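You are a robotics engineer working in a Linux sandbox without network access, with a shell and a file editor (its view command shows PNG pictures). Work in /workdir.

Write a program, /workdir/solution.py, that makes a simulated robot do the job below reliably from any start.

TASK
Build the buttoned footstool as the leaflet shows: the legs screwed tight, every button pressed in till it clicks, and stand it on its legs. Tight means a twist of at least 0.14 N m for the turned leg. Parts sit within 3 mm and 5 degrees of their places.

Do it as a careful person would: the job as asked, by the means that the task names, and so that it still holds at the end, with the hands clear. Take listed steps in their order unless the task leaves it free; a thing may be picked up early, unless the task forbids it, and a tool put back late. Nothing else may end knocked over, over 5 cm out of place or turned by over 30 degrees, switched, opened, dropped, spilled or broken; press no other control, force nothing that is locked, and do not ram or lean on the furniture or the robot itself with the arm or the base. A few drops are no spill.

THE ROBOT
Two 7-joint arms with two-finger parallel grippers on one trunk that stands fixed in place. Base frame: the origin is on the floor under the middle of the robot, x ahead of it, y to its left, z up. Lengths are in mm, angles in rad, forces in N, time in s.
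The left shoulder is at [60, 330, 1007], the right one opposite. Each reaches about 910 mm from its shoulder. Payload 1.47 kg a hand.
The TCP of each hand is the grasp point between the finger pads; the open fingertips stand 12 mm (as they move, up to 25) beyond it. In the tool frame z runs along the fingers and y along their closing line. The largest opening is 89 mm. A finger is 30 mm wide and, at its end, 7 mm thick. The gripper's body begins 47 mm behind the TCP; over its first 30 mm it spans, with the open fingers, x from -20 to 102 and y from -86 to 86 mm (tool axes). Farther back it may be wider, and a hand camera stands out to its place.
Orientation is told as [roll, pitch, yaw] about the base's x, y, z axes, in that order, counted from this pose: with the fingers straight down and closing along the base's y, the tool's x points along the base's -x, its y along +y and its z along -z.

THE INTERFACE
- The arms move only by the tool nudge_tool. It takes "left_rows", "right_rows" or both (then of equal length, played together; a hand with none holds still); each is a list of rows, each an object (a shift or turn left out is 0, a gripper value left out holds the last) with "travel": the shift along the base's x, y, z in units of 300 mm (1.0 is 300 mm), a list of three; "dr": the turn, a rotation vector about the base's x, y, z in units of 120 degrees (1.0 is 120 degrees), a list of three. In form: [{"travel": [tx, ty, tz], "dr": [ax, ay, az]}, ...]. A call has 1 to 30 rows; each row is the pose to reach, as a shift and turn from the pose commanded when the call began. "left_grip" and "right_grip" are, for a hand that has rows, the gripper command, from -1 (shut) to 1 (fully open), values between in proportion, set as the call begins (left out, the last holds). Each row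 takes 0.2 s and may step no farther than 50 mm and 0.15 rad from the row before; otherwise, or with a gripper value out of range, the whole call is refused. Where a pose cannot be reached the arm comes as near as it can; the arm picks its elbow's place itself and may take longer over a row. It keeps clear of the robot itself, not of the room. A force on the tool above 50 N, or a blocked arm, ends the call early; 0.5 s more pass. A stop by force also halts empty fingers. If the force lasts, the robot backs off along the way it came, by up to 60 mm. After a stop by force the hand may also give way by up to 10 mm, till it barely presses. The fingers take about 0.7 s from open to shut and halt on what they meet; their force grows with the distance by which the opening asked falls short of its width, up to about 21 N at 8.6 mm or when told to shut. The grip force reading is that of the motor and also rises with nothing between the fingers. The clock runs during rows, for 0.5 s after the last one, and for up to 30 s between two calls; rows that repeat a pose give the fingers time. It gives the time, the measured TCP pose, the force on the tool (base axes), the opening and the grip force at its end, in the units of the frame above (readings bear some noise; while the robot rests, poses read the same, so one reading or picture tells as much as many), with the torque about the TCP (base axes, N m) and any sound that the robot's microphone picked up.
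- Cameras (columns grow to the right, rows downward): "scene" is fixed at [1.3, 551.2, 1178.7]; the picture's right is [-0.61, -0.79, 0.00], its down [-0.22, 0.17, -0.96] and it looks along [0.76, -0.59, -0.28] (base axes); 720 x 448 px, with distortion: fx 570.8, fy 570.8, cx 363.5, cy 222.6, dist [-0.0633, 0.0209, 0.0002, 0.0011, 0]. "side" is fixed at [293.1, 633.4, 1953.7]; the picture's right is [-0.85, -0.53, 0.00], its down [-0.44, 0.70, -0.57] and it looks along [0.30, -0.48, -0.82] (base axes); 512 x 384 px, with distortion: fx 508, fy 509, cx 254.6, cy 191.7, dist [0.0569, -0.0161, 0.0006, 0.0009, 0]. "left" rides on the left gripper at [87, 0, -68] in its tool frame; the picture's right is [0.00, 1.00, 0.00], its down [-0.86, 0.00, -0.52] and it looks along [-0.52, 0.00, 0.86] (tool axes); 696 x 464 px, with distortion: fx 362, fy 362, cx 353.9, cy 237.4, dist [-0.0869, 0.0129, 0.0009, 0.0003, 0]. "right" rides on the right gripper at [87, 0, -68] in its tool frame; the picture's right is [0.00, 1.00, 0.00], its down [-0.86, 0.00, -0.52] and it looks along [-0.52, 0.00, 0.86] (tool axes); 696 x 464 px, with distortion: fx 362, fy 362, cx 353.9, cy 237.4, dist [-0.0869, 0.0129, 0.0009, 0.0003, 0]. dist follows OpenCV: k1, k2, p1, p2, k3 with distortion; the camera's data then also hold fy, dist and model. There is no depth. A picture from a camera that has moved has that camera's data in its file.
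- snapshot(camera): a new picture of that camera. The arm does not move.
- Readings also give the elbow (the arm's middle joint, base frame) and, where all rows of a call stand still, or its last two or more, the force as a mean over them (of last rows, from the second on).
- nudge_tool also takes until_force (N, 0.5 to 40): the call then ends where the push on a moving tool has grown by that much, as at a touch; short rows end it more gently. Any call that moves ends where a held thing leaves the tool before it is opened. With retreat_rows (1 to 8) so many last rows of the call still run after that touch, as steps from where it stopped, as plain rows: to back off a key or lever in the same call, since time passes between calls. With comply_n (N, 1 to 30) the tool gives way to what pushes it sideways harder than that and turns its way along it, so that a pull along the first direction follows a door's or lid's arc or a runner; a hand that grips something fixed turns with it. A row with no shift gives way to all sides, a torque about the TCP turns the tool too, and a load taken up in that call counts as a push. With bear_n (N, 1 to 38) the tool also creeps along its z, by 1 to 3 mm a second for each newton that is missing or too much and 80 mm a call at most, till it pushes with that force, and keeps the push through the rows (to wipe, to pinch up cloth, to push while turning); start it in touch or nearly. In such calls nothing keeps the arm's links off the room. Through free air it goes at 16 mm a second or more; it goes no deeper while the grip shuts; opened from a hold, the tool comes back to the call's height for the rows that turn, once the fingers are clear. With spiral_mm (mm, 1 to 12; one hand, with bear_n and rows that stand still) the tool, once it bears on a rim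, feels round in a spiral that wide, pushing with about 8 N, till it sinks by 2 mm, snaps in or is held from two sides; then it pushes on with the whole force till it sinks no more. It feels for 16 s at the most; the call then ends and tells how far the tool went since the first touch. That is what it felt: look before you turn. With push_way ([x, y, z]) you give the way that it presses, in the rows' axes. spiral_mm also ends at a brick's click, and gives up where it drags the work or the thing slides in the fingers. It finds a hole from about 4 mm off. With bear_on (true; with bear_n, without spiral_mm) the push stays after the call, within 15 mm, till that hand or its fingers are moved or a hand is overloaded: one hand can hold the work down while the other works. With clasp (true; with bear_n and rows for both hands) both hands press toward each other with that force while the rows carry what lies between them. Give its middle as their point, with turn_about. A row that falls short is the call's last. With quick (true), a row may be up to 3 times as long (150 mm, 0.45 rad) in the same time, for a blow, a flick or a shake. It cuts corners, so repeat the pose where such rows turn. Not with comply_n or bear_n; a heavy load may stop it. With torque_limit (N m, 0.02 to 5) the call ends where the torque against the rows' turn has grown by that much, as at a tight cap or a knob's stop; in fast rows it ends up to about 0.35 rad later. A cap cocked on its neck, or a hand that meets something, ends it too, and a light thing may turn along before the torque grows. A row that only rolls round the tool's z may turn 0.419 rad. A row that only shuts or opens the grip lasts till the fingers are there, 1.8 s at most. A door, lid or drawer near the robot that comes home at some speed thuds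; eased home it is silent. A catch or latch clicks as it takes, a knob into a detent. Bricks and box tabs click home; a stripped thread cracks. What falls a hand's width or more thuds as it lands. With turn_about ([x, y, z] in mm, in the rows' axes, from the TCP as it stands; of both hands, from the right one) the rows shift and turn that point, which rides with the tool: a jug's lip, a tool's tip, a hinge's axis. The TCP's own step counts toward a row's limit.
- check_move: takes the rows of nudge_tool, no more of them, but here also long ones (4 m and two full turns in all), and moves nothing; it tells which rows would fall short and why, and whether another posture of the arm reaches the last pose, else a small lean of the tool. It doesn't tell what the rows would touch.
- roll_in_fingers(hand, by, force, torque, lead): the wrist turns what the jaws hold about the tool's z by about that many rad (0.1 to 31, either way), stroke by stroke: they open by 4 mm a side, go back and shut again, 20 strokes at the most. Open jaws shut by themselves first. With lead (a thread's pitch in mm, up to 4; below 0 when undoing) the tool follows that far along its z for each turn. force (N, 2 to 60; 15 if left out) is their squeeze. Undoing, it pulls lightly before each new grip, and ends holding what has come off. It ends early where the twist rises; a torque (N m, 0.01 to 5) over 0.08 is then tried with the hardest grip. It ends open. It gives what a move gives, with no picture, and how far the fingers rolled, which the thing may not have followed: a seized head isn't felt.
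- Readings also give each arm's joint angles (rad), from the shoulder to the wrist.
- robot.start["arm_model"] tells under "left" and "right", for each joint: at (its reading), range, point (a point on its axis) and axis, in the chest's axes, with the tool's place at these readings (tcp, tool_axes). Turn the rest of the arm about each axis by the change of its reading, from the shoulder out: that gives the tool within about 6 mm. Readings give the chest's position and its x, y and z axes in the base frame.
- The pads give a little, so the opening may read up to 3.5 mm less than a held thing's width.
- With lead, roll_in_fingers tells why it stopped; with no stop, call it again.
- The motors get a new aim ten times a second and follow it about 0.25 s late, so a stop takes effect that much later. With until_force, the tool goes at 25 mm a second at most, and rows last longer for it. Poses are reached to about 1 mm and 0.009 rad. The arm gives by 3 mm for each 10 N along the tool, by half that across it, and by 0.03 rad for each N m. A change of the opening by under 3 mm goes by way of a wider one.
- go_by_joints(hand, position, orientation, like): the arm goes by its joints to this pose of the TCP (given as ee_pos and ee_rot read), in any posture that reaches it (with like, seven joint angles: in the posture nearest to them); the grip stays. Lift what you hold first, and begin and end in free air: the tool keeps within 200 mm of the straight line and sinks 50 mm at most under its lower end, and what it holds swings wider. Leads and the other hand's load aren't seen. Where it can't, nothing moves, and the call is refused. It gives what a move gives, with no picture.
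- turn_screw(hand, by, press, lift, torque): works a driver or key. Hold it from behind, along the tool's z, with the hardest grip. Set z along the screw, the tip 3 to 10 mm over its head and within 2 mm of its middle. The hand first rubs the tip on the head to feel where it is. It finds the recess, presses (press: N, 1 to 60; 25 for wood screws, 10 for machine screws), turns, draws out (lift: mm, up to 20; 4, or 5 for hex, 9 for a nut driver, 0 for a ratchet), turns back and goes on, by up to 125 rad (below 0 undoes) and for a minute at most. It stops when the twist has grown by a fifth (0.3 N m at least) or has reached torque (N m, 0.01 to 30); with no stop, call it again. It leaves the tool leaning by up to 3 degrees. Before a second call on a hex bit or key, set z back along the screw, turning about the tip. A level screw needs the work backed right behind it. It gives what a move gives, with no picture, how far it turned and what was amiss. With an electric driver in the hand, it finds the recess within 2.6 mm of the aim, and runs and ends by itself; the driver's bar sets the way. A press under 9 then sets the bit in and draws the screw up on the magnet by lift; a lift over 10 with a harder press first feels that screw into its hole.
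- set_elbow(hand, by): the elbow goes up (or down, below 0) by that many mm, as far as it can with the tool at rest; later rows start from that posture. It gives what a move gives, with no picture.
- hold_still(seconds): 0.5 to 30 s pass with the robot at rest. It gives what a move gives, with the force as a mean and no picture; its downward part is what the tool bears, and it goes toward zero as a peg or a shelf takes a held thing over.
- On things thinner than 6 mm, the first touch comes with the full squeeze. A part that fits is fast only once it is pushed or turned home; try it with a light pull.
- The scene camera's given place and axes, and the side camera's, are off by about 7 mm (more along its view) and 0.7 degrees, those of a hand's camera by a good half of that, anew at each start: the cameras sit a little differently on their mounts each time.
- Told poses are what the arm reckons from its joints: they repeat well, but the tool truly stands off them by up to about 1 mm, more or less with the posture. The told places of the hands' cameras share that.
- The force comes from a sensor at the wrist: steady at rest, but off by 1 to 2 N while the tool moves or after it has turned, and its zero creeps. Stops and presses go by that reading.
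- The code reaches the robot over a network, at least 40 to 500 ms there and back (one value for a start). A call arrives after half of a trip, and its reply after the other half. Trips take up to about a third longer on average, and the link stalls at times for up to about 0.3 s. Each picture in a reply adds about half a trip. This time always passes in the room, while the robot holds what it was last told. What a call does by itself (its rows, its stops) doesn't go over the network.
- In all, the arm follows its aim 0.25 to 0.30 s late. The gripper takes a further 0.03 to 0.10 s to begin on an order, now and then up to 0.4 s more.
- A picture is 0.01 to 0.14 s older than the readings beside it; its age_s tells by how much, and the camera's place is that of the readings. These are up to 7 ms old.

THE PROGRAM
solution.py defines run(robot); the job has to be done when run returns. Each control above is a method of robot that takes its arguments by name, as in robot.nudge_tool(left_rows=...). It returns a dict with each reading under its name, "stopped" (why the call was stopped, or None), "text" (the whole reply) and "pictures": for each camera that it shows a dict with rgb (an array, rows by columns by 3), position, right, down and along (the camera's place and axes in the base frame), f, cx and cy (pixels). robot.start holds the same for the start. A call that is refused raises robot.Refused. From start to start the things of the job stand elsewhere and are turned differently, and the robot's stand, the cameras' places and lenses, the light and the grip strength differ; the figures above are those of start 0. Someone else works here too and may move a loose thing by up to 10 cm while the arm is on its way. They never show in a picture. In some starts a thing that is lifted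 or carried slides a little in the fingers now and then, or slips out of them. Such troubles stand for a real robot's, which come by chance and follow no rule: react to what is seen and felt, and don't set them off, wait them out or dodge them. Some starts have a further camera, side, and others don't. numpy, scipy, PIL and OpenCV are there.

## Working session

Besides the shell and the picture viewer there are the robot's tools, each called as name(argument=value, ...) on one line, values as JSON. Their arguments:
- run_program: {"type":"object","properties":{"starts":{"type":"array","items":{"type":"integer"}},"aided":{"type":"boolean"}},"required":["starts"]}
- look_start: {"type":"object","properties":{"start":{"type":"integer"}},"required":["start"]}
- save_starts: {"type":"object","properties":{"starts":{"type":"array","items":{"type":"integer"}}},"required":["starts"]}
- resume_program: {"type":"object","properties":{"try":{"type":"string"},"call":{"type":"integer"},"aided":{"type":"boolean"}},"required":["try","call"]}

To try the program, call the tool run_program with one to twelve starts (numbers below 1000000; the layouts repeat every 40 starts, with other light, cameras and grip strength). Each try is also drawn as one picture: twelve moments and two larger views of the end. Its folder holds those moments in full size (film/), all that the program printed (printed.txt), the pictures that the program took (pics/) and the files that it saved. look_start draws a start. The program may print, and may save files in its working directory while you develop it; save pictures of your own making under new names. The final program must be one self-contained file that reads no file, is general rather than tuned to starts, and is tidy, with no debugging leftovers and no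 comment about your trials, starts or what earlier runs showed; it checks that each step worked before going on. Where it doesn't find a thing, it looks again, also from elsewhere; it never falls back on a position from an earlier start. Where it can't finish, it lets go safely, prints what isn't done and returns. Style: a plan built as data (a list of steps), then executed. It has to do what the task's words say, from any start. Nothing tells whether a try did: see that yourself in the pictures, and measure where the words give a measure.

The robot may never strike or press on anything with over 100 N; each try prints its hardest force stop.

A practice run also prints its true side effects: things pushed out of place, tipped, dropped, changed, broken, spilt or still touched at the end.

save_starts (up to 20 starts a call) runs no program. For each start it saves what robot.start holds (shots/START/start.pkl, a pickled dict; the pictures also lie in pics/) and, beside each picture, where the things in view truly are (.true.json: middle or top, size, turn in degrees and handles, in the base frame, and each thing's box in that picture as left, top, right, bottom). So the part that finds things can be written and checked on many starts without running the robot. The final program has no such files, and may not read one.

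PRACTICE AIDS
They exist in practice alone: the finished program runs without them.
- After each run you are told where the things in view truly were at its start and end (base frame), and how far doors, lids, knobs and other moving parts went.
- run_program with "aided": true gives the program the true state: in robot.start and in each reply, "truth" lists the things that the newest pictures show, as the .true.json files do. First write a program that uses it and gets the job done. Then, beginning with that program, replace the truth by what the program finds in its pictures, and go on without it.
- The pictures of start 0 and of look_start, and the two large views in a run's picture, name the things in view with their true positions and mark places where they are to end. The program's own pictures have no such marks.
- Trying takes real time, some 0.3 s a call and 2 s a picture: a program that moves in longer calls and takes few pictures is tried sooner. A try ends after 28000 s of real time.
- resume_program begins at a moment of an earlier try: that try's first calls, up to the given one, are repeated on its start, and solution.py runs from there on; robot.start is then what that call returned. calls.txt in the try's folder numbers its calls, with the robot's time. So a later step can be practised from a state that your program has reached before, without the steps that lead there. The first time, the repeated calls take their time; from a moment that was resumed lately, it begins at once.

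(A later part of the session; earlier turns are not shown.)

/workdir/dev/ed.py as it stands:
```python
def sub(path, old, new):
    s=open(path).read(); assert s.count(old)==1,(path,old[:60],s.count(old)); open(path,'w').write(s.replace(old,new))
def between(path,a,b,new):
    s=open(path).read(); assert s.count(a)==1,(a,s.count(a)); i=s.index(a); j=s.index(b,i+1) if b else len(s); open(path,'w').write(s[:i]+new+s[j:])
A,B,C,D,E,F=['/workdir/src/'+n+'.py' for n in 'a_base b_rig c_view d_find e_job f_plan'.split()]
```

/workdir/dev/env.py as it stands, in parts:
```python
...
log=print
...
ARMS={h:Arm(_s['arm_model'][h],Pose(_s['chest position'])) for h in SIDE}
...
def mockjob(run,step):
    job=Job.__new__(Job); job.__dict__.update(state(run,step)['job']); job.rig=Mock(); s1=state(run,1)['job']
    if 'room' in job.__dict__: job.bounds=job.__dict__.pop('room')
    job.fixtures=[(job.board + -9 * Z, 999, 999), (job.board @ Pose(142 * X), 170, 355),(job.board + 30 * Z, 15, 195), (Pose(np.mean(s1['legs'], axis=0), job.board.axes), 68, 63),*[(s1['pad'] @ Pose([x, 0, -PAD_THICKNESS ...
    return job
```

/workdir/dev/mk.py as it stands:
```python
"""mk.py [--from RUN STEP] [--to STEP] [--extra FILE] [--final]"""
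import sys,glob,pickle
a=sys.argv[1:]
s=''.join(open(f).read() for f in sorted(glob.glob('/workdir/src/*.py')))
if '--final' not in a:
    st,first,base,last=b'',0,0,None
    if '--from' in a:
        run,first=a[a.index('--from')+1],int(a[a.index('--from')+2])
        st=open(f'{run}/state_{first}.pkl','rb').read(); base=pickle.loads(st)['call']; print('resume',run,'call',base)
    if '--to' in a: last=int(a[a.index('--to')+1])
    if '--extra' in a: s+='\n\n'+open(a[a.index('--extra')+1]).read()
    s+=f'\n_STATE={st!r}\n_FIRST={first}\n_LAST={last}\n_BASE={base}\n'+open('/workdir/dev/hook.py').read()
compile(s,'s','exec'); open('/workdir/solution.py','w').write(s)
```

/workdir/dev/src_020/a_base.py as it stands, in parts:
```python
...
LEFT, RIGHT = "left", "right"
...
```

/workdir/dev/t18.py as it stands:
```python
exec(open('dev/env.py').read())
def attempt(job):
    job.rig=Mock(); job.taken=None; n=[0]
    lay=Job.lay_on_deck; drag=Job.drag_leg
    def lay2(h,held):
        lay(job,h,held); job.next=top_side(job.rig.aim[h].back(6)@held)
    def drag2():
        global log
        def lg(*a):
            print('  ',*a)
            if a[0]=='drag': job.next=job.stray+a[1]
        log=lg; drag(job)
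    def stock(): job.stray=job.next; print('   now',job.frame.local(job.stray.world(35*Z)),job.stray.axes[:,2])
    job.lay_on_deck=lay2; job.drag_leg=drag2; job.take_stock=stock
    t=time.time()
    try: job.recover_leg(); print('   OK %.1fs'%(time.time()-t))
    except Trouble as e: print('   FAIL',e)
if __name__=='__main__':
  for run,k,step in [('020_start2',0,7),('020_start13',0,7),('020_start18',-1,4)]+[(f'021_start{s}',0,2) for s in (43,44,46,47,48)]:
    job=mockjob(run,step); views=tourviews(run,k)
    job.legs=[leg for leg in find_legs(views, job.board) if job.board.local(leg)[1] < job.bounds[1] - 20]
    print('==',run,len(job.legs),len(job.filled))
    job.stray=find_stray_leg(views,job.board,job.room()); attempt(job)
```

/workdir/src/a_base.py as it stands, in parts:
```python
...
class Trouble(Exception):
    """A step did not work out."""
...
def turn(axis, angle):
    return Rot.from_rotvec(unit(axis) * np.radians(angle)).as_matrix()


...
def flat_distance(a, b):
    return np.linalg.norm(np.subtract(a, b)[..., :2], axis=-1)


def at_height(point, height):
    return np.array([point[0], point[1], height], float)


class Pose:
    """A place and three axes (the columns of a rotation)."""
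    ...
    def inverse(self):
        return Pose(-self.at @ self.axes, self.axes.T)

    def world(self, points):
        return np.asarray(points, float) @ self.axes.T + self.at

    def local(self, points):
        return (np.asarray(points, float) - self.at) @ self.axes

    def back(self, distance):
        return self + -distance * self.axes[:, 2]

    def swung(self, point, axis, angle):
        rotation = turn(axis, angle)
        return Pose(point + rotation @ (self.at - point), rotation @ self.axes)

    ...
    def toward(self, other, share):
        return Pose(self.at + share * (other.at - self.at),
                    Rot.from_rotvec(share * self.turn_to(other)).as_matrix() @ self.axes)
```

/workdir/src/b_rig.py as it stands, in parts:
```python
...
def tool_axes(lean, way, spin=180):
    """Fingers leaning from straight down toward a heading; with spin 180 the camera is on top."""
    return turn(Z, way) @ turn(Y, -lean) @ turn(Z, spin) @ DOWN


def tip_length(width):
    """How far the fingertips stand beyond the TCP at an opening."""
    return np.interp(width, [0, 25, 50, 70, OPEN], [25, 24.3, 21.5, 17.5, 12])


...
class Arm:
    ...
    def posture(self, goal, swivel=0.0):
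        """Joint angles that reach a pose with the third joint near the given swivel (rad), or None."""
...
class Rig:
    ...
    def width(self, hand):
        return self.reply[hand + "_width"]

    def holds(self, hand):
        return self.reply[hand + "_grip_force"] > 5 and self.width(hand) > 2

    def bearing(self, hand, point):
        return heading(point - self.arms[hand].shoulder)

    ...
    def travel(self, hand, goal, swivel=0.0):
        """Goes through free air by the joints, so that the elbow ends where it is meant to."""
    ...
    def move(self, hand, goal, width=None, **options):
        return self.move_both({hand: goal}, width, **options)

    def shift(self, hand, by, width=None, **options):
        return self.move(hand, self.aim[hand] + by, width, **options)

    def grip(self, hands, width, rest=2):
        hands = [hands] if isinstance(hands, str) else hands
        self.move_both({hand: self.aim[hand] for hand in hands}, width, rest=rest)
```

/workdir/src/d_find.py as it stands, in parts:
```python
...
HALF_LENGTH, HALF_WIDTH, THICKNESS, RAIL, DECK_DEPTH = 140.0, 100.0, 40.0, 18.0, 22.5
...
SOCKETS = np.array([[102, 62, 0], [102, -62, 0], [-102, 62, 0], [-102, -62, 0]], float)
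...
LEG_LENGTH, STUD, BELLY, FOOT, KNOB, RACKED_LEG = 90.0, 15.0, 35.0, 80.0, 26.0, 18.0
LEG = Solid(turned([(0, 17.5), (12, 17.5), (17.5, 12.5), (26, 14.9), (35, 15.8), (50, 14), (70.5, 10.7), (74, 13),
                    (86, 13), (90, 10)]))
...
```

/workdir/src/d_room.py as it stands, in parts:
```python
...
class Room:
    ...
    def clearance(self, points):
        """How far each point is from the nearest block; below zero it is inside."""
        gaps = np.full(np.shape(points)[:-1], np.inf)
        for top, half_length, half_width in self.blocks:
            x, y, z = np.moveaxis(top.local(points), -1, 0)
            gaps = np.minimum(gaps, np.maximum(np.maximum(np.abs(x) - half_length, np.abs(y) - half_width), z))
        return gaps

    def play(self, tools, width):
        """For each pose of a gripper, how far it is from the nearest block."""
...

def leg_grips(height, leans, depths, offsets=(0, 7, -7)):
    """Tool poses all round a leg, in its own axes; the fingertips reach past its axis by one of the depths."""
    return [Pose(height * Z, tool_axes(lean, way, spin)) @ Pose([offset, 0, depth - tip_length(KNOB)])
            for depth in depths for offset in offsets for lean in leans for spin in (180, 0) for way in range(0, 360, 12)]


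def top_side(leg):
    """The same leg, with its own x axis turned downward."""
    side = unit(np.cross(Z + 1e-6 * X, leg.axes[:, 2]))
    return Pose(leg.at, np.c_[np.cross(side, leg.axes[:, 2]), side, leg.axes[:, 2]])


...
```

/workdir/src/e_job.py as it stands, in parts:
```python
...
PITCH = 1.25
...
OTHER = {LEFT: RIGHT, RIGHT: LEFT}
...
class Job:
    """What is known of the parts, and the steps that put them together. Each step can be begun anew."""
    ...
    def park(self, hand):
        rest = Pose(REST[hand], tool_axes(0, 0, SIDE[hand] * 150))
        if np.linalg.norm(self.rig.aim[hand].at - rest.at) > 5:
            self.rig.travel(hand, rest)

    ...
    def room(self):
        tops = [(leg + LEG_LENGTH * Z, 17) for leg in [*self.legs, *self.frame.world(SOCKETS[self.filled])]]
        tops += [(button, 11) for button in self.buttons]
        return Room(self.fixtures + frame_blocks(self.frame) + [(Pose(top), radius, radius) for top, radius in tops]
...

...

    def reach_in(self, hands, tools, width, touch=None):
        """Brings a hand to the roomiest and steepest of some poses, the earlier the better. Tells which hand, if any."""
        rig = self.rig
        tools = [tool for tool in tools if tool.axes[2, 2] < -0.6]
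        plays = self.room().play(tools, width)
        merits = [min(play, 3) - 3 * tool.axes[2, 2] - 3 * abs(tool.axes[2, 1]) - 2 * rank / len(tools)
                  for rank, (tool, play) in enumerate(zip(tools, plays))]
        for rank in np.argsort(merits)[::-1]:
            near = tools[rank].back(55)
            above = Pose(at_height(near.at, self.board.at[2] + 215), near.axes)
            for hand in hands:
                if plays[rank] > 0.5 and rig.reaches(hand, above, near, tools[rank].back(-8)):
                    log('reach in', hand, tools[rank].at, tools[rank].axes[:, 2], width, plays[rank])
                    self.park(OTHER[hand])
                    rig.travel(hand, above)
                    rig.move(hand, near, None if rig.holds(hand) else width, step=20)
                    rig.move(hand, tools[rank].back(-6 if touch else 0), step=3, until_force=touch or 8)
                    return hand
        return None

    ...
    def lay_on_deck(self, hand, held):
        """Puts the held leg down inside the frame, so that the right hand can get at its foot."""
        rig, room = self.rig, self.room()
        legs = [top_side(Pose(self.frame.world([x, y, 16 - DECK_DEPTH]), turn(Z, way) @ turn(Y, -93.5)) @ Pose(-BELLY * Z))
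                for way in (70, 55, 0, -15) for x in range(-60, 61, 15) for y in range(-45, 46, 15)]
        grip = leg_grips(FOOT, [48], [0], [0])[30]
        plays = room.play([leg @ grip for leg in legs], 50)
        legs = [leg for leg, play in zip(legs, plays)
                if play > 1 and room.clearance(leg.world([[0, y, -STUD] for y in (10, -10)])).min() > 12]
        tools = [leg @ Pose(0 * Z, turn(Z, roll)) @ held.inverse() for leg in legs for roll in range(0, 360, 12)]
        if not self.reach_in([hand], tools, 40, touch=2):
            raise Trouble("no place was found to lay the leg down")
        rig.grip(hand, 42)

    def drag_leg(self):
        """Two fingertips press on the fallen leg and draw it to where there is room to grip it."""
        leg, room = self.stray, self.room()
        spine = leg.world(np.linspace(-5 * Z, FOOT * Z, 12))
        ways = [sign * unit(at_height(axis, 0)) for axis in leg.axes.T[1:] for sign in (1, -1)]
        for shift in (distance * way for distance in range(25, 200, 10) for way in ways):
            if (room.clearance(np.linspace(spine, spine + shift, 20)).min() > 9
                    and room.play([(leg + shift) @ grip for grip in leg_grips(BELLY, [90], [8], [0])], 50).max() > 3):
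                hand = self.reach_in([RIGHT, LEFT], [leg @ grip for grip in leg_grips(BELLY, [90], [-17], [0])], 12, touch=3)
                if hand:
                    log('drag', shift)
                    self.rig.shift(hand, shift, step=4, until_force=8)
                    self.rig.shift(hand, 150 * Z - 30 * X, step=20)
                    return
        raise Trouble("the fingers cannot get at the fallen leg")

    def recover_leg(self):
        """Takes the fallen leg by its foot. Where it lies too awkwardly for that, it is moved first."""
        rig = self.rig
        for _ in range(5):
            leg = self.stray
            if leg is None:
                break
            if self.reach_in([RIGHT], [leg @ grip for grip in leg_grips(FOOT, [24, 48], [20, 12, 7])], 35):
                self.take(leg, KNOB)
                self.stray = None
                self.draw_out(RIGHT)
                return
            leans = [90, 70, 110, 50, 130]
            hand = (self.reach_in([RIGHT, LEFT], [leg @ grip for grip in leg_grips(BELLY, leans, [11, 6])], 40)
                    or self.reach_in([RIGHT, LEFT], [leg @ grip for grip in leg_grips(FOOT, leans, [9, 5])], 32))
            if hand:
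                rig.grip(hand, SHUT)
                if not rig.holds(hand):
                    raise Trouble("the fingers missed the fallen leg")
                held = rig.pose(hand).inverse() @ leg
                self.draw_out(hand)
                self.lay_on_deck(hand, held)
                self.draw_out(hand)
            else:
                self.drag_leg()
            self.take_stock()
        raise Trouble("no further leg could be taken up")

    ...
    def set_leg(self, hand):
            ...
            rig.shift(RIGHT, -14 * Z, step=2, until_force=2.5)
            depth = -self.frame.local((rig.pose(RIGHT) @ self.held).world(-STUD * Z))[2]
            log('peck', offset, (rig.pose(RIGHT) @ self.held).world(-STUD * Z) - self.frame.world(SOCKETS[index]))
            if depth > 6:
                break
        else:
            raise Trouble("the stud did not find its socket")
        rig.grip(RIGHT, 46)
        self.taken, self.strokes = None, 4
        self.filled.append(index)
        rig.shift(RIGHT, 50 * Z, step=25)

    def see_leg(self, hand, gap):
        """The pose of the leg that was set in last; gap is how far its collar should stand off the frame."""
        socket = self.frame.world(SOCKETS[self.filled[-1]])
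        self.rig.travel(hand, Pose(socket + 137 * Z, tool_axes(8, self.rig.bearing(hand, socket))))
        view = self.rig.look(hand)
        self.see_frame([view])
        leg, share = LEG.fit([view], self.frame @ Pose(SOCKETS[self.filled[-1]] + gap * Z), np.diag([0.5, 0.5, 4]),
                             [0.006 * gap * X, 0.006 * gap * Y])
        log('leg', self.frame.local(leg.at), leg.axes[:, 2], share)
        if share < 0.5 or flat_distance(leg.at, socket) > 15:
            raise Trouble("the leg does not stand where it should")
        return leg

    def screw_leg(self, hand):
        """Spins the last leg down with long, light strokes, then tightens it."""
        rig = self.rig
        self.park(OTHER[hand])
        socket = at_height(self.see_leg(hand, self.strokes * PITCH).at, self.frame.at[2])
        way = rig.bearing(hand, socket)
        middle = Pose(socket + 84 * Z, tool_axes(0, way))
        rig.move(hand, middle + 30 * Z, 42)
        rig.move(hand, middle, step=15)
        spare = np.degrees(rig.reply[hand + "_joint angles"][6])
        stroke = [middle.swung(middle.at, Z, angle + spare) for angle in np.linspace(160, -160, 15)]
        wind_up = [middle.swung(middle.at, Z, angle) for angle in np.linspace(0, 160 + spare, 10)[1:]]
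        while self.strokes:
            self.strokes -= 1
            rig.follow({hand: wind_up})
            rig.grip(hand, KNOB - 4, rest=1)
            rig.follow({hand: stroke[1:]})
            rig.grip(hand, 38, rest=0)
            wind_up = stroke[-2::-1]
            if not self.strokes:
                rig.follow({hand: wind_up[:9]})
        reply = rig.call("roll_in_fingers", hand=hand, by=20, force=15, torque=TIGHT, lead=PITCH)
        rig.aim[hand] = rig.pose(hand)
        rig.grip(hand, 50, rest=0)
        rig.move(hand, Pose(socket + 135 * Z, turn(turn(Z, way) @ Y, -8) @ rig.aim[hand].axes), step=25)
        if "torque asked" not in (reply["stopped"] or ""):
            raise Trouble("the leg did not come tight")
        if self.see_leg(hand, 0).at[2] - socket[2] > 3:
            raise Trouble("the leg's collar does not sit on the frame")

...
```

```bash
cd /workdir && cat > /tmp/e.py <<'E'
exec(open('dev/ed.py').read())
R='/workdir/src/d_room.py'
between(R,'def leg_grips','def top_side','''def leg_grip(height, lean, way, spin, reach):
    """A tool pose in a leg's own axes, with which the fingertips reach so far past its axis."""
    axes = tool_axes(lean, way, spin)
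    slant = axes[:, 0] @ turn(Z, way) @ X
    depth = (reach - abs(slant) * (15 - 10 * abs(slant))) / np.sin(np.radians(lean))
    return Pose(height * Z + axes @ [-10 * slant, 0, depth - tip_length(KNOB)], axes)


def grips_round(leg, height, leans, reaches):
    return [leg @ leg_grip(height, lean, way, spin, reach)
            for reach in reaches for lean in leans for spin in (180, 0) for way in range(0, 360, 12)]


''')
sub(E,'''        grip = leg_grips(FOOT, [48], [0], [0])[30]
        plays = room.play([leg @ grip for leg in legs], 50)''','''        plays = room.play([leg @ leg_grip(FOOT, 48, 0, 180, 10) for leg in legs], 50)''')
sub(E,"[(leg + shift) @ grip for grip in leg_grips(BELLY, [90], [8], [0])]","grips_round(leg + shift, BELLY, [90], [8])")
sub(E,"[leg @ grip for grip in leg_grips(BELLY, [90], [-17], [0])]","grips_round(leg, BELLY, [90], [-16])")
sub(E,"[leg @ grip for grip in leg_grips(FOOT, [24, 48], [20, 12, 7])]","grips_round(leg, FOOT, [24, 48], [14, 11])")
sub(E,"[leg @ grip for grip in leg_grips(BELLY, leans, [11, 6])]","grips_round(leg, BELLY, leans, [12, 8])")
sub(E,"[leg @ grip for grip in leg_grips(FOOT, leans, [9, 5])]","grips_round(leg, FOOT, leans, [9])")
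E
python3 /tmp/e.py; echo "R='/workdir/src/d_room.py'" >> dev/ed.py; python3 dev/t18.py | grep -E '==|OK|FAIL' | paste -sd' '
cat > dev/t19.py <<'E'
__name__='x'; exec(open('dev/t18.py').read())
import io,contextlib
rng=np.random.default_rng(1)
for run,step in (('020_start1',7),('020_start9',9),('020_start14',4),('020_start15',1)):
    n=0; res=[]
    while n<25:
        job=mockjob(run,step); job.legs=sorted(job.legs,key=lambda leg: job.board.local(leg) @ [0.3, 1, 0])[:-1]; room=job.room()
        xy=job.board.world([rng.uniform(20,260),rng.uniform(-330,130),0]); w=rng.uniform(0,360)
        for h in (16,34):
            leg=top_side(Pose(xy+h*Z,turn(Z,w)@turn(Y,-93.5))@Pose(-35*Z)); c=room.clearance(leg.world(np.r_[LEG.surface[::7],[[0,0,-15]]]))
            if c.min()>-1 and np.all(room.clearance(leg.world([[17.5,0,10],[13,0,80]]))<1.5): break
        else: continue
        n+=1; job.stray=leg; s=io.StringIO(); t=time.time()
        with contextlib.redirect_stdout(s): attempt(job)
        s=s.getvalue(); res.append('D'*s.count('drag')+str(s.count('now'))+('F' if 'FAIL' in s else '')+('(%.0fs)'%(time.time()-t) if time.time()-t>8 else ''))
        if 'FAIL' in s: print('  ',job.board.local(leg.world(35*Z)).round(),job.frame.local(leg.world(35*Z)).round(),round(w),s.split('FAIL')[1].strip())
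    print(run,step,*res)
E
timeout 550 python3 dev/t19.py
```

```text
== 020_start2 1 2    OK 0.3s == 020_start13 1 2    FAIL no place was found to lay the leg down == 020_start18 2 1    FAIL no place was found to lay the leg down == 021_start43 3 0    OK 0.1s == 021_start44 3 0    FAIL no place was found to lay the leg down == 021_start46 3 0    FAIL no place was found to lay the leg down == 021_start47 3 0    FAIL no place was found to lay the leg down == 021_start48 3 0    OK 0.1s
   [ 248. -187.   16.] [-185.  -99.  -24.] 152 no place was found to lay the leg down
   [99. 33. 34.] [34. 50. -6.] 109 no place was found to lay the leg down
   [ 129. -268.   34.] [-267.   20.   -6.] 145 no place was found to lay the leg down
   [ 144. -277.   34.] [-275.    5.   -6.] 224 no place was found to lay the leg down
   [ 251. -261.   16.] [-259. -103.  -24.] 174 no place was found to lay the leg down
   [ 259. -218.   16.] [-216. -110.  -24.] 92 no further leg could be taken up
   [121. -24.  34.] [-22.  28.  -6.] 164 no place was found to lay the leg down
   [161.  56.  34.] [ 58. -12.  -6.] 262 no place was found to lay the leg down
   [141.  31.  34.] [33.  8. -6.] 106 no place was found to lay the leg down
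   [ 223. -273.   16.] [-271.  -75.  -24.] 264 no place was found to lay the leg down
   [170. -11.  34.] [ -9. -21.  -6.] 188 no place was found to lay the leg down
   [106. -35.  34.] [-33.  43.  -6.] 137 no place was found to lay the leg down
   [ 260. -209.   16.] [-207. -111.  -24.] 306 no place was found to lay the leg down
   [113.  34.  34.] [36. 36. -6.] 218 no place was found to lay the leg down
   [ 157. -257.   34.] [-255.   -8.   -6.] 343 no place was found to lay the leg down
   [ 164. -210.   34.] [-208.  -15.   -6.] 95 no place was found to lay the leg down
   [123. -15.  34.] [-13.  26.  -6.] 56 no place was found to lay the leg down
   [181. -11.  34.] [ -9. -32.  -6.] 59 no place was found to lay the leg down
   [  69. -167.   16.] [-166.   80.  -24.] 196 the fingers cannot get at the fallen leg
   [186.  53.  34.] [ 55. -37.  -6.] 129 no place was found to lay the leg down
   [ 167. -215.   34.] [-213.  -19.   -6.] 36 no place was found to lay the leg down
   [134. -36.  34.] [-34.  15.  -6.] 138 no place was found to lay the leg down
020_start1 7 0F 0F 0F 0F 0F DDDDD5F 0F 0F 0F 0F 0F 0F 0F 0F D1 0F 0F 0 0F 0 0F 0F D1F 0F 0F
   [133.  38.  34.] [49. 15. -6.] 231 no place was found to lay the leg down
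   [153. -66.  34.] [-55.  -6.  -6.] 47 no place was found to lay the leg down
   [190.   3.  34.] [ 14. -42.  -6.] 290 no place was found to lay the leg down
   [  25. -254.   16.] [-245.  120.  -24.] 112 no place was found to lay the leg down
   [  26. -253.   16.] [-243.  119.  -24.] 270 no place was found to lay the leg down
   [  40. -186.   16.] [-177.  106.  -24.] 92 the fingers cannot get at the fallen leg
   [125. -55.  34.] [-44.  23.  -6.] 180 no place was found to lay the leg down
   [119. -14.  34.] [-3. 29. -6.] 119 no place was found to lay the leg down
   [ 258. -310.   16.] [-298. -114.  -24.] 298 no place was found to lay the leg down
   [ 144. -271.   34.] [-260.    1.   -6.] 189 no place was found to lay the leg down
   [ 248. -226.   16.] [-214. -103.  -24.] 59 no place was found to lay the leg down
   [127. -63.  34.] [-52.  21.  -6.] 293 no place was found to lay the leg down
   [143.  34.  34.] [45.  6. -6.] 359 no place was found to lay the leg down
   [ 109. -276.   34.] [-266.   36.   -6.] 189 no place was found to lay the leg down
   [172.  47.  34.] [ 58. -23.  -6.] 336 no place was found to lay the leg down
   [151. -53.  34.] [-42.  -3.  -6.] 230 no place was found to lay the leg down
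   [ 124. -204.   34.] [-194.   22.   -6.] 124 no place was found to lay the leg down
   [131. -13.  34.] [-3. 18. -6.] 311 no place was found to lay the leg down
   [114.  -3.  34.] [ 8. 35. -6.] 272 no place was found to lay the leg down
   [  39. -266.   16.] [-257.  106.  -24.] 270 no place was found to lay the leg down
   [150. -43.  34.] [-32.  -3.  -6.] 209 no place was found to lay the leg down
020_start9 9 0F 0F D1F 0F 0F 0F 0F 0F 0 0F 0F 0F 0F 0F 0F 0 0 D1F 0F 0F 0 0F 0F D1F 0F
   [202.  -5.  34.] [12. -6. -6.] 319 no place was found to lay the leg down
   [  28. -247.   16.] [-159. -250.  -24.] 104 no place was found to lay the leg down
   [114.  17.  34.] [-76.  15.  -6.] 231 no place was found to lay the leg down
   [ 249. -240.   16.] [  62. -241.  -24.] 114 no place was found to lay the leg down
   [ 209. -305.   16.] [  22. -306.  -24.] 81 the fingers cannot get at the fallen leg
   [ 245. -321.   16.] [  59. -322.  -24.] 312 no further leg could be taken up
   [ 246. -223.   16.] [  59. -223.  -24.] 145 no place was found to lay the leg down
   [213. -29.  34.] [ 24. -30.  -6.] 220 no place was found to lay the leg down
   [ 122. -236.   34.] [ -65. -238.   -6.] 109 no place was found to lay the leg down
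   [197. -14.  34.] [  7. -15.  -6.] 294 no place was found to lay the leg down
   [ 250. -224.   16.] [  63. -225.  -24.] 204 no place was found to lay the leg down
   [249. -15.  34.] [ 59. -16.  -6.] 256 no place was found to lay the leg down
   [ 260. -226.   16.] [  73. -226.  -24.] 217 no place was found to lay the leg down
   [218. -38.  34.] [ 29. -38.  -6.] 209 no place was found to lay the leg down
   [ 255. -191.   16.] [  68. -192.  -24.] 95 no further leg could be taken up
020_start14 4 D2 1 1 0 0F 0F 1 0F 1 1 0F 0F 1 DDDDD5F 1 0F D2 0F 0F 0F 0F D1F 0F 0F DDDDD5F
   [ 245. -236.   16.] [237.  83. -24.] 49 no place was found to lay the leg down
   [136. -20.  34.] [ 21. -25.  -6.] 285 no place was found to lay the leg down
   [ 210. -320.   16.] [322.  49. -24.] 14 the fingers cannot get at the fallen leg
   [159. -30.  34.] [31. -3. -6.] 148 no place was found to lay the leg down
   [153. -16.  34.] [17. -9. -6.] 283 no place was found to lay the leg down
   [150. -36.  34.] [ 37. -11.  -6.] 298 no place was found to lay the leg down
   [174. -23.  34.] [25. 13. -6.] 307 no place was found to lay the leg down
   [106.  15.  34.] [-13. -56.  -6.] 263 no place was found to lay the leg down
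   [160.   9.  34.] [-8. -1. -6.] 121 no place was found to lay the leg down
   [185.  68.  34.] [-67.  23.  -6.] 309 no place was found to lay the leg down
   [ 152. -245.   34.] [246.  -9.  -6.] 33 the fingers cannot get at the fallen leg
   [ 253. -221.   16.] [223.  92. -24.] 139 no place was found to lay the leg down
   [164. -65.  34.] [66.  2. -6.] 297 no place was found to lay the leg down
   [152. -32.  34.] [ 34. -10.  -6.] 259 no place was found to lay the leg down
   [148.  68.  34.] [-66. -13.  -6.] 26 no place was found to lay the leg down
   [ 225. -297.   16.] [298.  64. -24.] 263 the fingers cannot get at the fallen leg
   [ 236. -315.   16.] [316.  75. -24.] 113 no place was found to lay the leg down
   [162.  54.  34.] [-52.   1.  -6.] 344 no place was found to lay the leg down
   [ 259. -212.   16.] [214.  98. -24.] 199 no place was found to lay the leg down
   [ 252. -217.   16.] [219.  90. -24.] 49 no place was found to lay the leg down
   [170. -60.  34.] [62.  8. -6.] 357 no place was found to lay the leg down
   [170. -63.  34.] [64.  8. -6.] 247 no place was found to lay the leg down
020_start15 1 DD2F 0F 0F 0F 0 0F 0F 0F D1 D1F 0F 0F 0F 0F 0F 0F 0F 0F 0F 0F 0F D1F 0 0F 0F
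```

```bash
cd /workdir && cat > /tmp/e.py <<'E'
exec(open('dev/ed.py').read())
between(E,'    def reach_in','    def drag_leg','''    def aloft(self, hand, tool):
        """A pose above another, clear of all parts and with the wrist a little nearer to the shoulder."""
        lifted = Pose(at_height(tool.back(55).at, self.board.at[2] + 205), tool.axes)
        return lifted.swung(lifted.at, turn(Z, self.rig.bearing(hand, tool.at)) @ Y, -10)

    def reach_in(self, hands, tools, width, touch=None):
        """Brings a hand to the roomiest and steepest of some poses, the earlier the better. Tells which hand, if any."""
        rig = self.rig
        tools = [tool for tool in tools if tool.axes[2, 2] < -0.6 and abs(tool.back(WRIST).at[1]) < 380]
        plays = self.room().play(tools, width)
        merits = [min(play, 3) - 3 * tool.axes[2, 2] - 3 * abs(tool.axes[2, 1]) - 2 * rank / len(tools)
                  for rank, (tool, play) in enumerate(zip(tools, plays))]
        for tool in (tools[rank] for rank in np.argsort(merits)[::-1] if plays[rank] > 0.5):
            for hand in hands:
                if rig.reaches(hand, tool.back(55), self.aloft(hand, tool), tool + 5 * X):
                    log('reach in', hand, tool.at, tool.axes[:, 2], width, self.room().play([tool], width))
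                    self.park(OTHER[hand])
                    rig.travel(hand, self.aloft(hand, tool))
                    rig.move(hand, tool.back(55), None if rig.holds(hand) else width, step=20)
                    rig.move(hand, tool.back(-6 if touch else 0), step=3, until_force=touch or 8)
                    return hand
        return None

    def draw_out(self, hand):
        tool = self.rig.aim[hand]
        self.rig.move(hand, tool.back(55), step=12)
        self.rig.move(hand, self.aloft(hand, tool), step=25)

    def lay_on_deck(self, hand, held):
        """Puts the held leg down inside the frame, so that the right hand can get at its foot."""
        room = self.room()
        spots = sorted(self.frame.world([[x, y, 16 - DECK_DEPTH] for x in range(-60, 61, 15) for y in range(-45, 46, 15)]),
                       key=lambda spot: flat_distance(spot, self.rig.arms[RIGHT].shoulder))
        legs = [top_side(Pose(spot, turn(Z, way) @ turn(Y, -93.5)) @ Pose(-BELLY * Z))
                for way in (70, 55, -15, 0, 95, -45) for spot in spots]
        plays = room.play([leg @ leg_grip(FOOT, 48, 0, 180, 10) for leg in legs], 50)
        legs = [leg for leg, play in zip(legs, plays)
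                if play > 1 and room.clearance(leg.world([[0, y, -STUD] for y in (10, -10)])).min() > 12]
        tools = [leg @ Pose(0 * Z, turn(Z, roll)) @ held.inverse() for leg in legs for roll in range(0, 360, 12)]
        if not self.reach_in([hand], tools, self.rig.width(hand) + 4, touch=2):
            raise Trouble("no place was found to lay the leg down")
        self.rig.grip(hand, self.rig.width(hand) + 9)

''')
sub(E,"leans = [90, 70, 110, 50, 130]","leans = [80, 95, 60, 112]")
sub(E,"grips_round(leg, BELLY, leans, [12, 8])","grips_round(leg, BELLY, leans, [10, 7])")
sub(E,"grips_round(leg, FOOT, leans, [9])","grips_round(leg, FOOT, leans, [8])")
sub(E,"grips_round(leg, BELLY, [90], [-16])","grips_round(leg, BELLY, [90, 75, 105], [-14])")
E
python3 /tmp/e.py; python3 dev/t18.py | grep -E '==|OK|FAIL' | paste -sd' '; timeout 550 python3 dev/t19.py | tail -40
```

```text
== 020_start2 1 2    OK 0.5s == 020_start13 1 2    FAIL no place was found to lay the leg down == 020_start18 2 1    OK 0.3s == 021_start43 3 0    OK 0.1s == 021_start44 3 0    FAIL no place was found to lay the leg down == 021_start46 3 0    FAIL no further leg could be taken up == 021_start47 3 0    FAIL no further leg could be taken up == 021_start48 3 0    OK 0.1s
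   [123. -15.  34.] [-13.  26.  -6.] 56 no place was found to lay the leg down
   [181. -11.  34.] [ -9. -32.  -6.] 59 no place was found to lay the leg down
   [  69. -167.   16.] [-166.   80.  -24.] 196 the fingers cannot get at the fallen leg
   [186.  53.  34.] [ 55. -37.  -6.] 129 no place was found to lay the leg down
   [ 167. -215.   34.] [-213.  -19.   -6.] 36 no place was found to lay the leg down
   [134. -36.  34.] [-34.  15.  -6.] 138 no place was found to lay the leg down
020_start1 7 0F 0F 0F 0F 0F 0F 0F 0F 0F 0F 0F 0F 0F 0F D1 0F 0F 0 0F 0 0F 0F D1F 0F 0F
   [133.  38.  34.] [49. 15. -6.] 231 no place was found to lay the leg down
   [153. -66.  34.] [-55.  -6.  -6.] 47 no place was found to lay the leg down
   [190.   3.  34.] [ 14. -42.  -6.] 290 no place was found to lay the leg down
   [  25. -254.   16.] [-245.  120.  -24.] 112 no place was found to lay the leg down
   [  26. -253.   16.] [-243.  119.  -24.] 270 no place was found to lay the leg down
   [  40. -186.   16.] [-177.  106.  -24.] 92 the fingers cannot get at the fallen leg
   [125. -55.  34.] [-44.  23.  -6.] 180 no place was found to lay the leg down
   [119. -14.  34.] [-3. 29. -6.] 119 no place was found to lay the leg down
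   [ 258. -310.   16.] [-298. -114.  -24.] 298 no place was found to lay the leg down
   [ 144. -271.   34.] [-260.    1.   -6.] 189 no place was found to lay the leg down
   [ 248. -226.   16.] [-214. -103.  -24.] 59 no place was found to lay the leg down
   [127. -63.  34.] [-52.  21.  -6.] 293 no place was found to lay the leg down
   [143.  34.  34.] [45.  6. -6.] 359 no place was found to lay the leg down
   [ 109. -276.   34.] [-266.   36.   -6.] 189 no place was found to lay the leg down
   [172.  47.  34.] [ 58. -23.  -6.] 336 no place was found to lay the leg down
   [151. -53.  34.] [-42.  -3.  -6.] 230 no place was found to lay the leg down
   [ 124. -204.   34.] [-194.   22.   -6.] 124 no place was found to lay the leg down
   [131. -13.  34.] [-3. 18. -6.] 311 no place was found to lay the leg down
   [114.  -3.  34.] [ 8. 35. -6.] 272 no place was found to lay the leg down
   [  39. -266.   16.] [-257.  106.  -24.] 270 no place was found to lay the leg down
   [150. -43.  34.] [-32.  -3.  -6.] 209 no place was found to lay the leg down
020_start9 9 0F 0F 0F 0F 0F 0F 0F 0F 0 0F 0F 0F 0F 0F 0F 0 0 D1F 0F 0F 0 0F 0F 0F 0F
020_start14 4 D2 1 1 0 1 2 2 2 1 1 1 1 1 D2 1 2 D2 2 2 1 2 D3 2 2 1
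   [ 210. -320.   16.] [322.  49. -24.] 14 the fingers cannot get at the fallen leg
   [159. -30.  34.] [31. -3. -6.] 148 no place was found to lay the leg down
   [106.  15.  34.] [-13. -56.  -6.] 263 no place was found to lay the leg down
   [185.  68.  34.] [-67.  23.  -6.] 309 no place was found to lay the leg down
   [ 253. -221.   16.] [223.  92. -24.] 139 no place was found to lay the leg down
   [152. -32.  34.] [ 34. -10.  -6.] 259 no place was found to lay the leg down
   [162.  54.  34.] [-52.   1.  -6.] 344 no place was found to lay the leg down
   [ 259. -212.   16.] [214.  98. -24.] 199 no place was found to lay the leg down
   [170. -63.  34.] [64.  8. -6.] 247 no place was found to lay the leg down
020_start15 1 1 1 0F 0F 0 1 1 0 1 D1F 1 0F D2 0F 1 0F 1 1 1 0F 0F 1 0 1 0F
```

```bash
cd /workdir && python3 - <<'E'
__name__='x'; exec(open('dev/t18.py').read())
for run,step in (('020_start1',7),('020_start9',9),('020_start15',1)):
    job=self=mockjob(run,step); room=job.room(); print(run,job.frame.at,job.filled,job.frame.world(SOCKETS[job.filled]))
    spots = self.frame.world([[x, y, 16 - DECK_DEPTH] for x in range(-60, 61, 15) for y in range(-45, 46, 15)])
    for way in (70, 55, -15, 0, 95, -45):
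        legs = [top_side(Pose(spot, turn(Z, way) @ turn(Y, -93.5)) @ Pose(-BELLY * Z)) for spot in spots]
        plays = room.play([leg @ leg_grip(FOOT, 48, 0, 180, 10) for leg in legs], 50)
        ok=[flat_distance(leg.world(35*Z),ARMS[RIGHT].shoulder) for leg, play in zip(legs, plays) if play > 1 and room.clearance(leg.world([[0, y, -STUD] for y in (10, -10)])).min() > 12]
        print(way,len(ok),np.sort(ok)[:3])
for z in (815,870,974):
  for lean in (0,10,20):
    print(z,lean,max(r for r in range(600,900,3) if ARMS[RIGHT].posture(Pose(at_height(ARMS[RIGHT].shoulder+r*turn(Z,27)@X,z),tool_axes(lean,27))) is not None))
E
```

```text
020_start1 [729.48   4.24 808.52] [1, 3] [[791.24 106.39 808.52]
 [791.72 -97.61 808.52]]
70 0 []
55 0 []
-15 0 []
0 0 []
95 0 []
-45 0 []
020_start9 [717.07  10.65 808.45] [1, 3, 0] [[777.01 113.87 808.45]
 [781.09 -90.09 808.45]
 [653.04 111.39 808.45]]
70 0 []
55 0 []
-15 0 []
0 0 []
95 0 []
-45 0 []
020_start15 [745.61 -33.52 808.26] [] []
70 0 []
55 0 []
-15 0 []
0 0 []
95 2 [753.98 767.6 ]
-45 0 []
815 0 723
815 10 765
815 20 804
870 0 714
870 10 759
870 20 801
974 0 690
974 10 735
974 20 780
```

```bash
cd /workdir && sed -i 's/leg_grip(FOOT, 48, 0, 180, 10)/leg_grip(FOOT, 48, 0, 0, 10)/' src/e_job.py; python3 dev/t18.py | grep -E '==|OK|FAIL' | paste -sd' '; timeout 550 python3 dev/t19.py | tail -30
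```

```text
== 020_start2 1 2    OK 0.7s == 020_start13 1 2    FAIL no further leg could be taken up == 020_start18 2 1    OK 0.4s == 021_start43 3 0    OK 0.1s == 021_start44 3 0    OK 0.4s == 021_start46 3 0    OK 0.9s == 021_start47 3 0    OK 0.4s == 021_start48 3 0    OK 0.1s
   [  69. -167.   16.] [-166.   80.  -24.] 196 the fingers cannot get at the fallen leg
020_start1 7 2 1 1 1 2 1 1 1 1 1 2 1 1 1 D1 1 1 0 1 0 1 0F D2 1 2
   [133.  38.  34.] [49. 15. -6.] 231 no place was found to lay the leg down
   [  40. -186.   16.] [-177.  106.  -24.] 92 the fingers cannot get at the fallen leg
020_start9 9 0F 1 1 2 1 0F 1 1 0 1 1 1 1 1 1 0 0 D2 1 1 0 1 1 1 2
020_start14 4 D2 1 1 0 2 2 2 2 1 1 1 1 1 D2 1 2 D2 2 2 2 2 D3 2 2 1
   [ 210. -320.   16.] [322.  49. -24.] 14 the fingers cannot get at the fallen leg
020_start15 1 1 1 0F 1 0 1 1 0 1 D2 1 1 D2 1 1 1 1 1 1 1 1 1 0 1 1
```

```bash
cd /workdir && python3 dev/t18.py | awk '/start13/,/FAIL/' | grep -v travel | head -12
```

```text
== 020_start13 1 2
   stray [ 671.87 -200.35  802.23] [-0.32  0.94 -0.13] 0.9779310344827586
   reach in right [ 671.61 -199.57  818.7 ] [ 0.1  -0.29 -0.95] 40 [6.31]
   reach in right [715.89 -29.64 818.15] [ 0.08  0.22 -0.97] 30 [5.74]
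   now [-30.   15.   -6.5] [-0.34 -0.94 -0.06]
   reach in right [715.89 -29.64 818.15] [ 0.08  0.22 -0.97] 40 [6.83]
   reach in right [715.89 -29.64 818.15] [ 0.08  0.22 -0.97] 30 [5.74]
   now [-30.   15.   -6.5] [-0.34 -0.94 -0.06]
   reach in right [715.89 -29.64 818.15] [ 0.08  0.22 -0.97] 40 [6.83]
   reach in right [715.89 -29.64 818.15] [ 0.08  0.22 -0.97] 30 [5.74]
   now [-30.   15.   -6.5] [-0.34 -0.94 -0.06]
   reach in right [715.89 -29.64 818.15] [ 0.08  0.22 -0.97] 40 [6.83]
```

```bash
cd /workdir && python3 - <<'E'
__name__='x'; exec(open('dev/t18.py').read())
job=mockjob('020_start13',7); job.legs=sorted(job.legs,key=lambda leg: job.board.local(leg) @ [0.3, 1, 0])[:-1]
leg=top_side(Pose(job.frame.world([-30,15,-6.5]), turn(Z, 70) @ turn(Y, -93.5)) @ Pose(-BELLY * Z))
for r in (10,11,14):
    t=leg@leg_grip(FOOT,48,0,0,r); print(t.at,job.room().play([t],35),job.room().play([t],50),[ARMS[RIGHT].posture(p) for p in (t,t+5*X,t.back(55),job.aloft(RIGHT,t))])
E
```

```text
[698.42 -77.64 816.62] [0.74] [1.91] [array([ 0.24,  0.72,  0.  ,  1.62,  1.21,  0.69, -1.92]), array([ 0.24,  0.74,  0.  ,  1.59,  1.2 ,  0.69, -1.91]), array([ 0.18,  0.59,  0.  ,  1.72,  1.15,  0.74, -1.91]), array([ 0.17,  0.37,  0.  ,  1.79,  1.2 ,  0.76, -1.94])]
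[698.75 -76.74 815.67] [0.14] [1.42] [array([ 0.25,  0.73,  0.  ,  1.61,  1.21,  0.68, -1.92]), array([ 0.24,  0.74,  0.  ,  1.59,  1.2 ,  0.69, -1.91]), array([ 0.18,  0.59,  0.  ,  1.72,  1.16,  0.74, -1.91]), array([ 0.17,  0.37,  0.  ,  1.79,  1.2 ,  0.76, -1.94])]
[699.73 -74.04 812.84] [0.07] [1.25] [array([ 0.25,  0.74,  0.  ,  1.61,  1.21,  0.68, -1.92]), array([ 0.25,  0.75,  0.  ,  1.58,  1.2 ,  0.69, -1.91]), array([ 0.19,  0.6 ,  0.  ,  1.71,  1.16,  0.73, -1.91]), array([ 0.18,  0.38,  0.  ,  1.78,  1.2 ,  0.76, -1.94])]
```

```bash
cd /workdir && cat > /tmp/e.py <<'E'
exec(open('dev/ed.py').read())
sub(E,"for way in (70, 55, -15, 0, 95, -45)","for way in (60, 45, 75, -15, 0, 95, -45)")
sub(E,"leg_grip(FOOT, 48, 0, 0, 10) for leg in legs], 50)","leg_grip(FOOT, 48, 0, 0, 5) for leg in legs], 36)")
sub(E,"if play > 1 and room","if play > 6 and room")
sub(E,'''        self.taken, self.strokes = None, 4
        self.filled.append(index)
        rig.shift(RIGHT, 50 * Z, step=25)

    def see_leg(self, hand, gap):
        """The pose of the leg that was set in last; gap is how far its collar should stand off the frame."""
        socket = self.frame.world(SOCKETS[self.filled[-1]])
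''','''        self.taken, self.strokes = None, 4
        rig.shift(RIGHT, 70 * Z, step=25)
        self.see_leg(hand, index)
        self.filled.append(index)

    def see_leg(self, hand, index):
        """The pose of the leg in a socket."""
        socket, gap = self.frame.world(SOCKETS[index]), self.strokes * PITCH
        self.park(OTHER[hand])
''')
sub(E,"self.frame @ Pose(SOCKETS[self.filled[-1]] + gap * Z)","self.frame @ Pose(SOCKETS[index] + gap * Z)")
sub(E,'''        self.park(OTHER[hand])
        socket = at_height(self.see_leg(hand, self.strokes * PITCH).at''','''        socket = at_height(self.see_leg(hand, self.filled[-1]).at''')
sub(E,"self.see_leg(hand, 0)","self.see_leg(hand, self.filled[-1])")
E
python3 /tmp/e.py; python3 dev/t18.py | grep -E '==|OK|FAIL' | paste -sd' '; timeout 550 python3 dev/t19.py | tail -30
cat > dev/x5.py <<'E'
_pick = Job.pick_leg
def _pick2(job, lean):
    _pick(job, lean); rig = job.rig
    rng = np.random.default_rng(int(job.frame.at[0] * 100) + len(job.filled))
    hand = LEFT if len(job.filled) == 2 else RIGHT
    index = min(set(range(4)) - set(job.filled), key=lambda f: flat_distance(job.frame.world(SOCKETS[f]), rig.arms[hand].shoulder))
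    first = rig.aim[RIGHT]; last = Pose(at_height(job.frame.world(SOCKETS[index]), first.at[2]), first.axes)
    s = rng.uniform(0.0, 0.8)
    rig.move(RIGHT, first.toward(last, s), step=25)
    rig.move(RIGHT, first.toward(last, s + 0.2), 40, step=rng.uniform(8, 25))
    raise Trouble("forced drop")
Job.pick_leg = _pick2
E
python3 dev/mk.py --extra dev/x5.py --to 11
```

```text
== 020_start2 1 2    OK 0.6s == 020_start13 1 2    OK 0.4s == 020_start18 2 1    OK 0.5s == 021_start43 3 0    OK 0.1s == 021_start44 3 0    OK 0.4s == 021_start46 3 0    OK 0.4s == 021_start47 3 0    OK 0.4s == 021_start48 3 0    OK 0.1s
   [  69. -167.   16.] [-166.   80.  -24.] 196 the fingers cannot get at the fallen leg
020_start1 7 1 1 1 1 1 1 1 1 1 1 1 1 1 1 D1 1 1 0 1 0 1 0F D2 1 1
   [133.  38.  34.] [49. 15. -6.] 231 no place was found to lay the leg down
   [  40. -186.   16.] [-177.  106.  -24.] 92 the fingers cannot get at the fallen leg
020_start9 9 0F 1 1 1 1 0F 1 1 0 1 1 1 1 1 1 0 0 D2 1 1 0 1 1 1 1
   [133. -14.  34.] [-57. -15.  -6.] 122 no place was found to lay the leg down
   [ 246. -223.   16.] [  59. -223.  -24.] 145 no place was found to lay the leg down
   [213. -29.  34.] [ 24. -30.  -6.] 220 no place was found to lay the leg down
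   [ 122. -236.   34.] [ -65. -238.   -6.] 109 no place was found to lay the leg down
   [ 250. -224.   16.] [  63. -225.  -24.] 204 no place was found to lay the leg down
   [249. -15.  34.] [ 59. -16.  -6.] 256 no place was found to lay the leg down
   [ 260. -226.   16.] [  73. -226.  -24.] 217 no place was found to lay the leg down
   [218. -38.  34.] [ 29. -38.  -6.] 209 no place was found to lay the leg down
020_start14 4 D2 1 1 0 1 1 0F 1 1 1 1 1 1 D2 1 0F D2 0F 0F 1 0F D1F 0F 0F 1
   [ 210. -320.   16.] [322.  49. -24.] 14 the fingers cannot get at the fallen leg
020_start15 1 1 1 0F 1 0 1 1 0 1 D2 1 1 D2 1 1 1 1 1 1 1 1 1 0 1 1
```

```bash
cd /workdir && cat > /tmp/e.py <<'E'
exec(open('dev/ed.py').read())
between(E,'        plays = room.play([leg @ leg_grip(FOOT, 48','    def drag_leg','''        legs = [leg for leg in legs if room.clearance(leg.world([[0, y, z] for y in (12, -12) for z in (-STUD, FOOT)])).min() > 12]
        handy = [leg for leg, play in zip(legs, room.play([leg @ leg_grip(FOOT, 48, 0, 0, 5) for leg in legs], 36)) if play > 6]
        for choice in (handy, legs):
            tools = [leg @ Pose(0 * Z, turn(Z, roll)) @ held.inverse() for leg in choice for roll in range(0, 360, 12)]
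            if self.reach_in([hand], tools, self.rig.width(hand) + 4, touch=2):
                self.rig.grip(hand, self.rig.width(hand) + 9)
                return
        raise Trouble("no place was found to lay the leg down")

''')
E
python3 /tmp/e.py; timeout 550 python3 dev/t19.py | tail -30; python3 dev/mk.py --extra dev/x5.py --to 11
```

```text
   [  69. -167.   16.] [-166.   80.  -24.] 196 the fingers cannot get at the fallen leg
020_start1 7 1 1 1 1 1 1 1 1 1 1 1 1 1 1 D1 1 1 0 1 0 1 0F D2 1 1
   [  40. -186.   16.] [-177.  106.  -24.] 92 the fingers cannot get at the fallen leg
020_start9 9 2 1 1 1 1 0F 1 1 0 1 1 1 1 1 1 0 0 D2 1 1 0 1 1 1 1
020_start14 4 D2 1 1 0 1 1 2 1 1 1 1 1 1 D2 1 2 D2 2 2 1 2 D3 2 2 1
   [ 210. -320.   16.] [322.  49. -24.] 14 the fingers cannot get at the fallen leg
020_start15 1 1 1 0F 1 0 1 1 0 1 D2 1 1 D2 1 1 1 1 1 1 1 1 1 0 1 1
```

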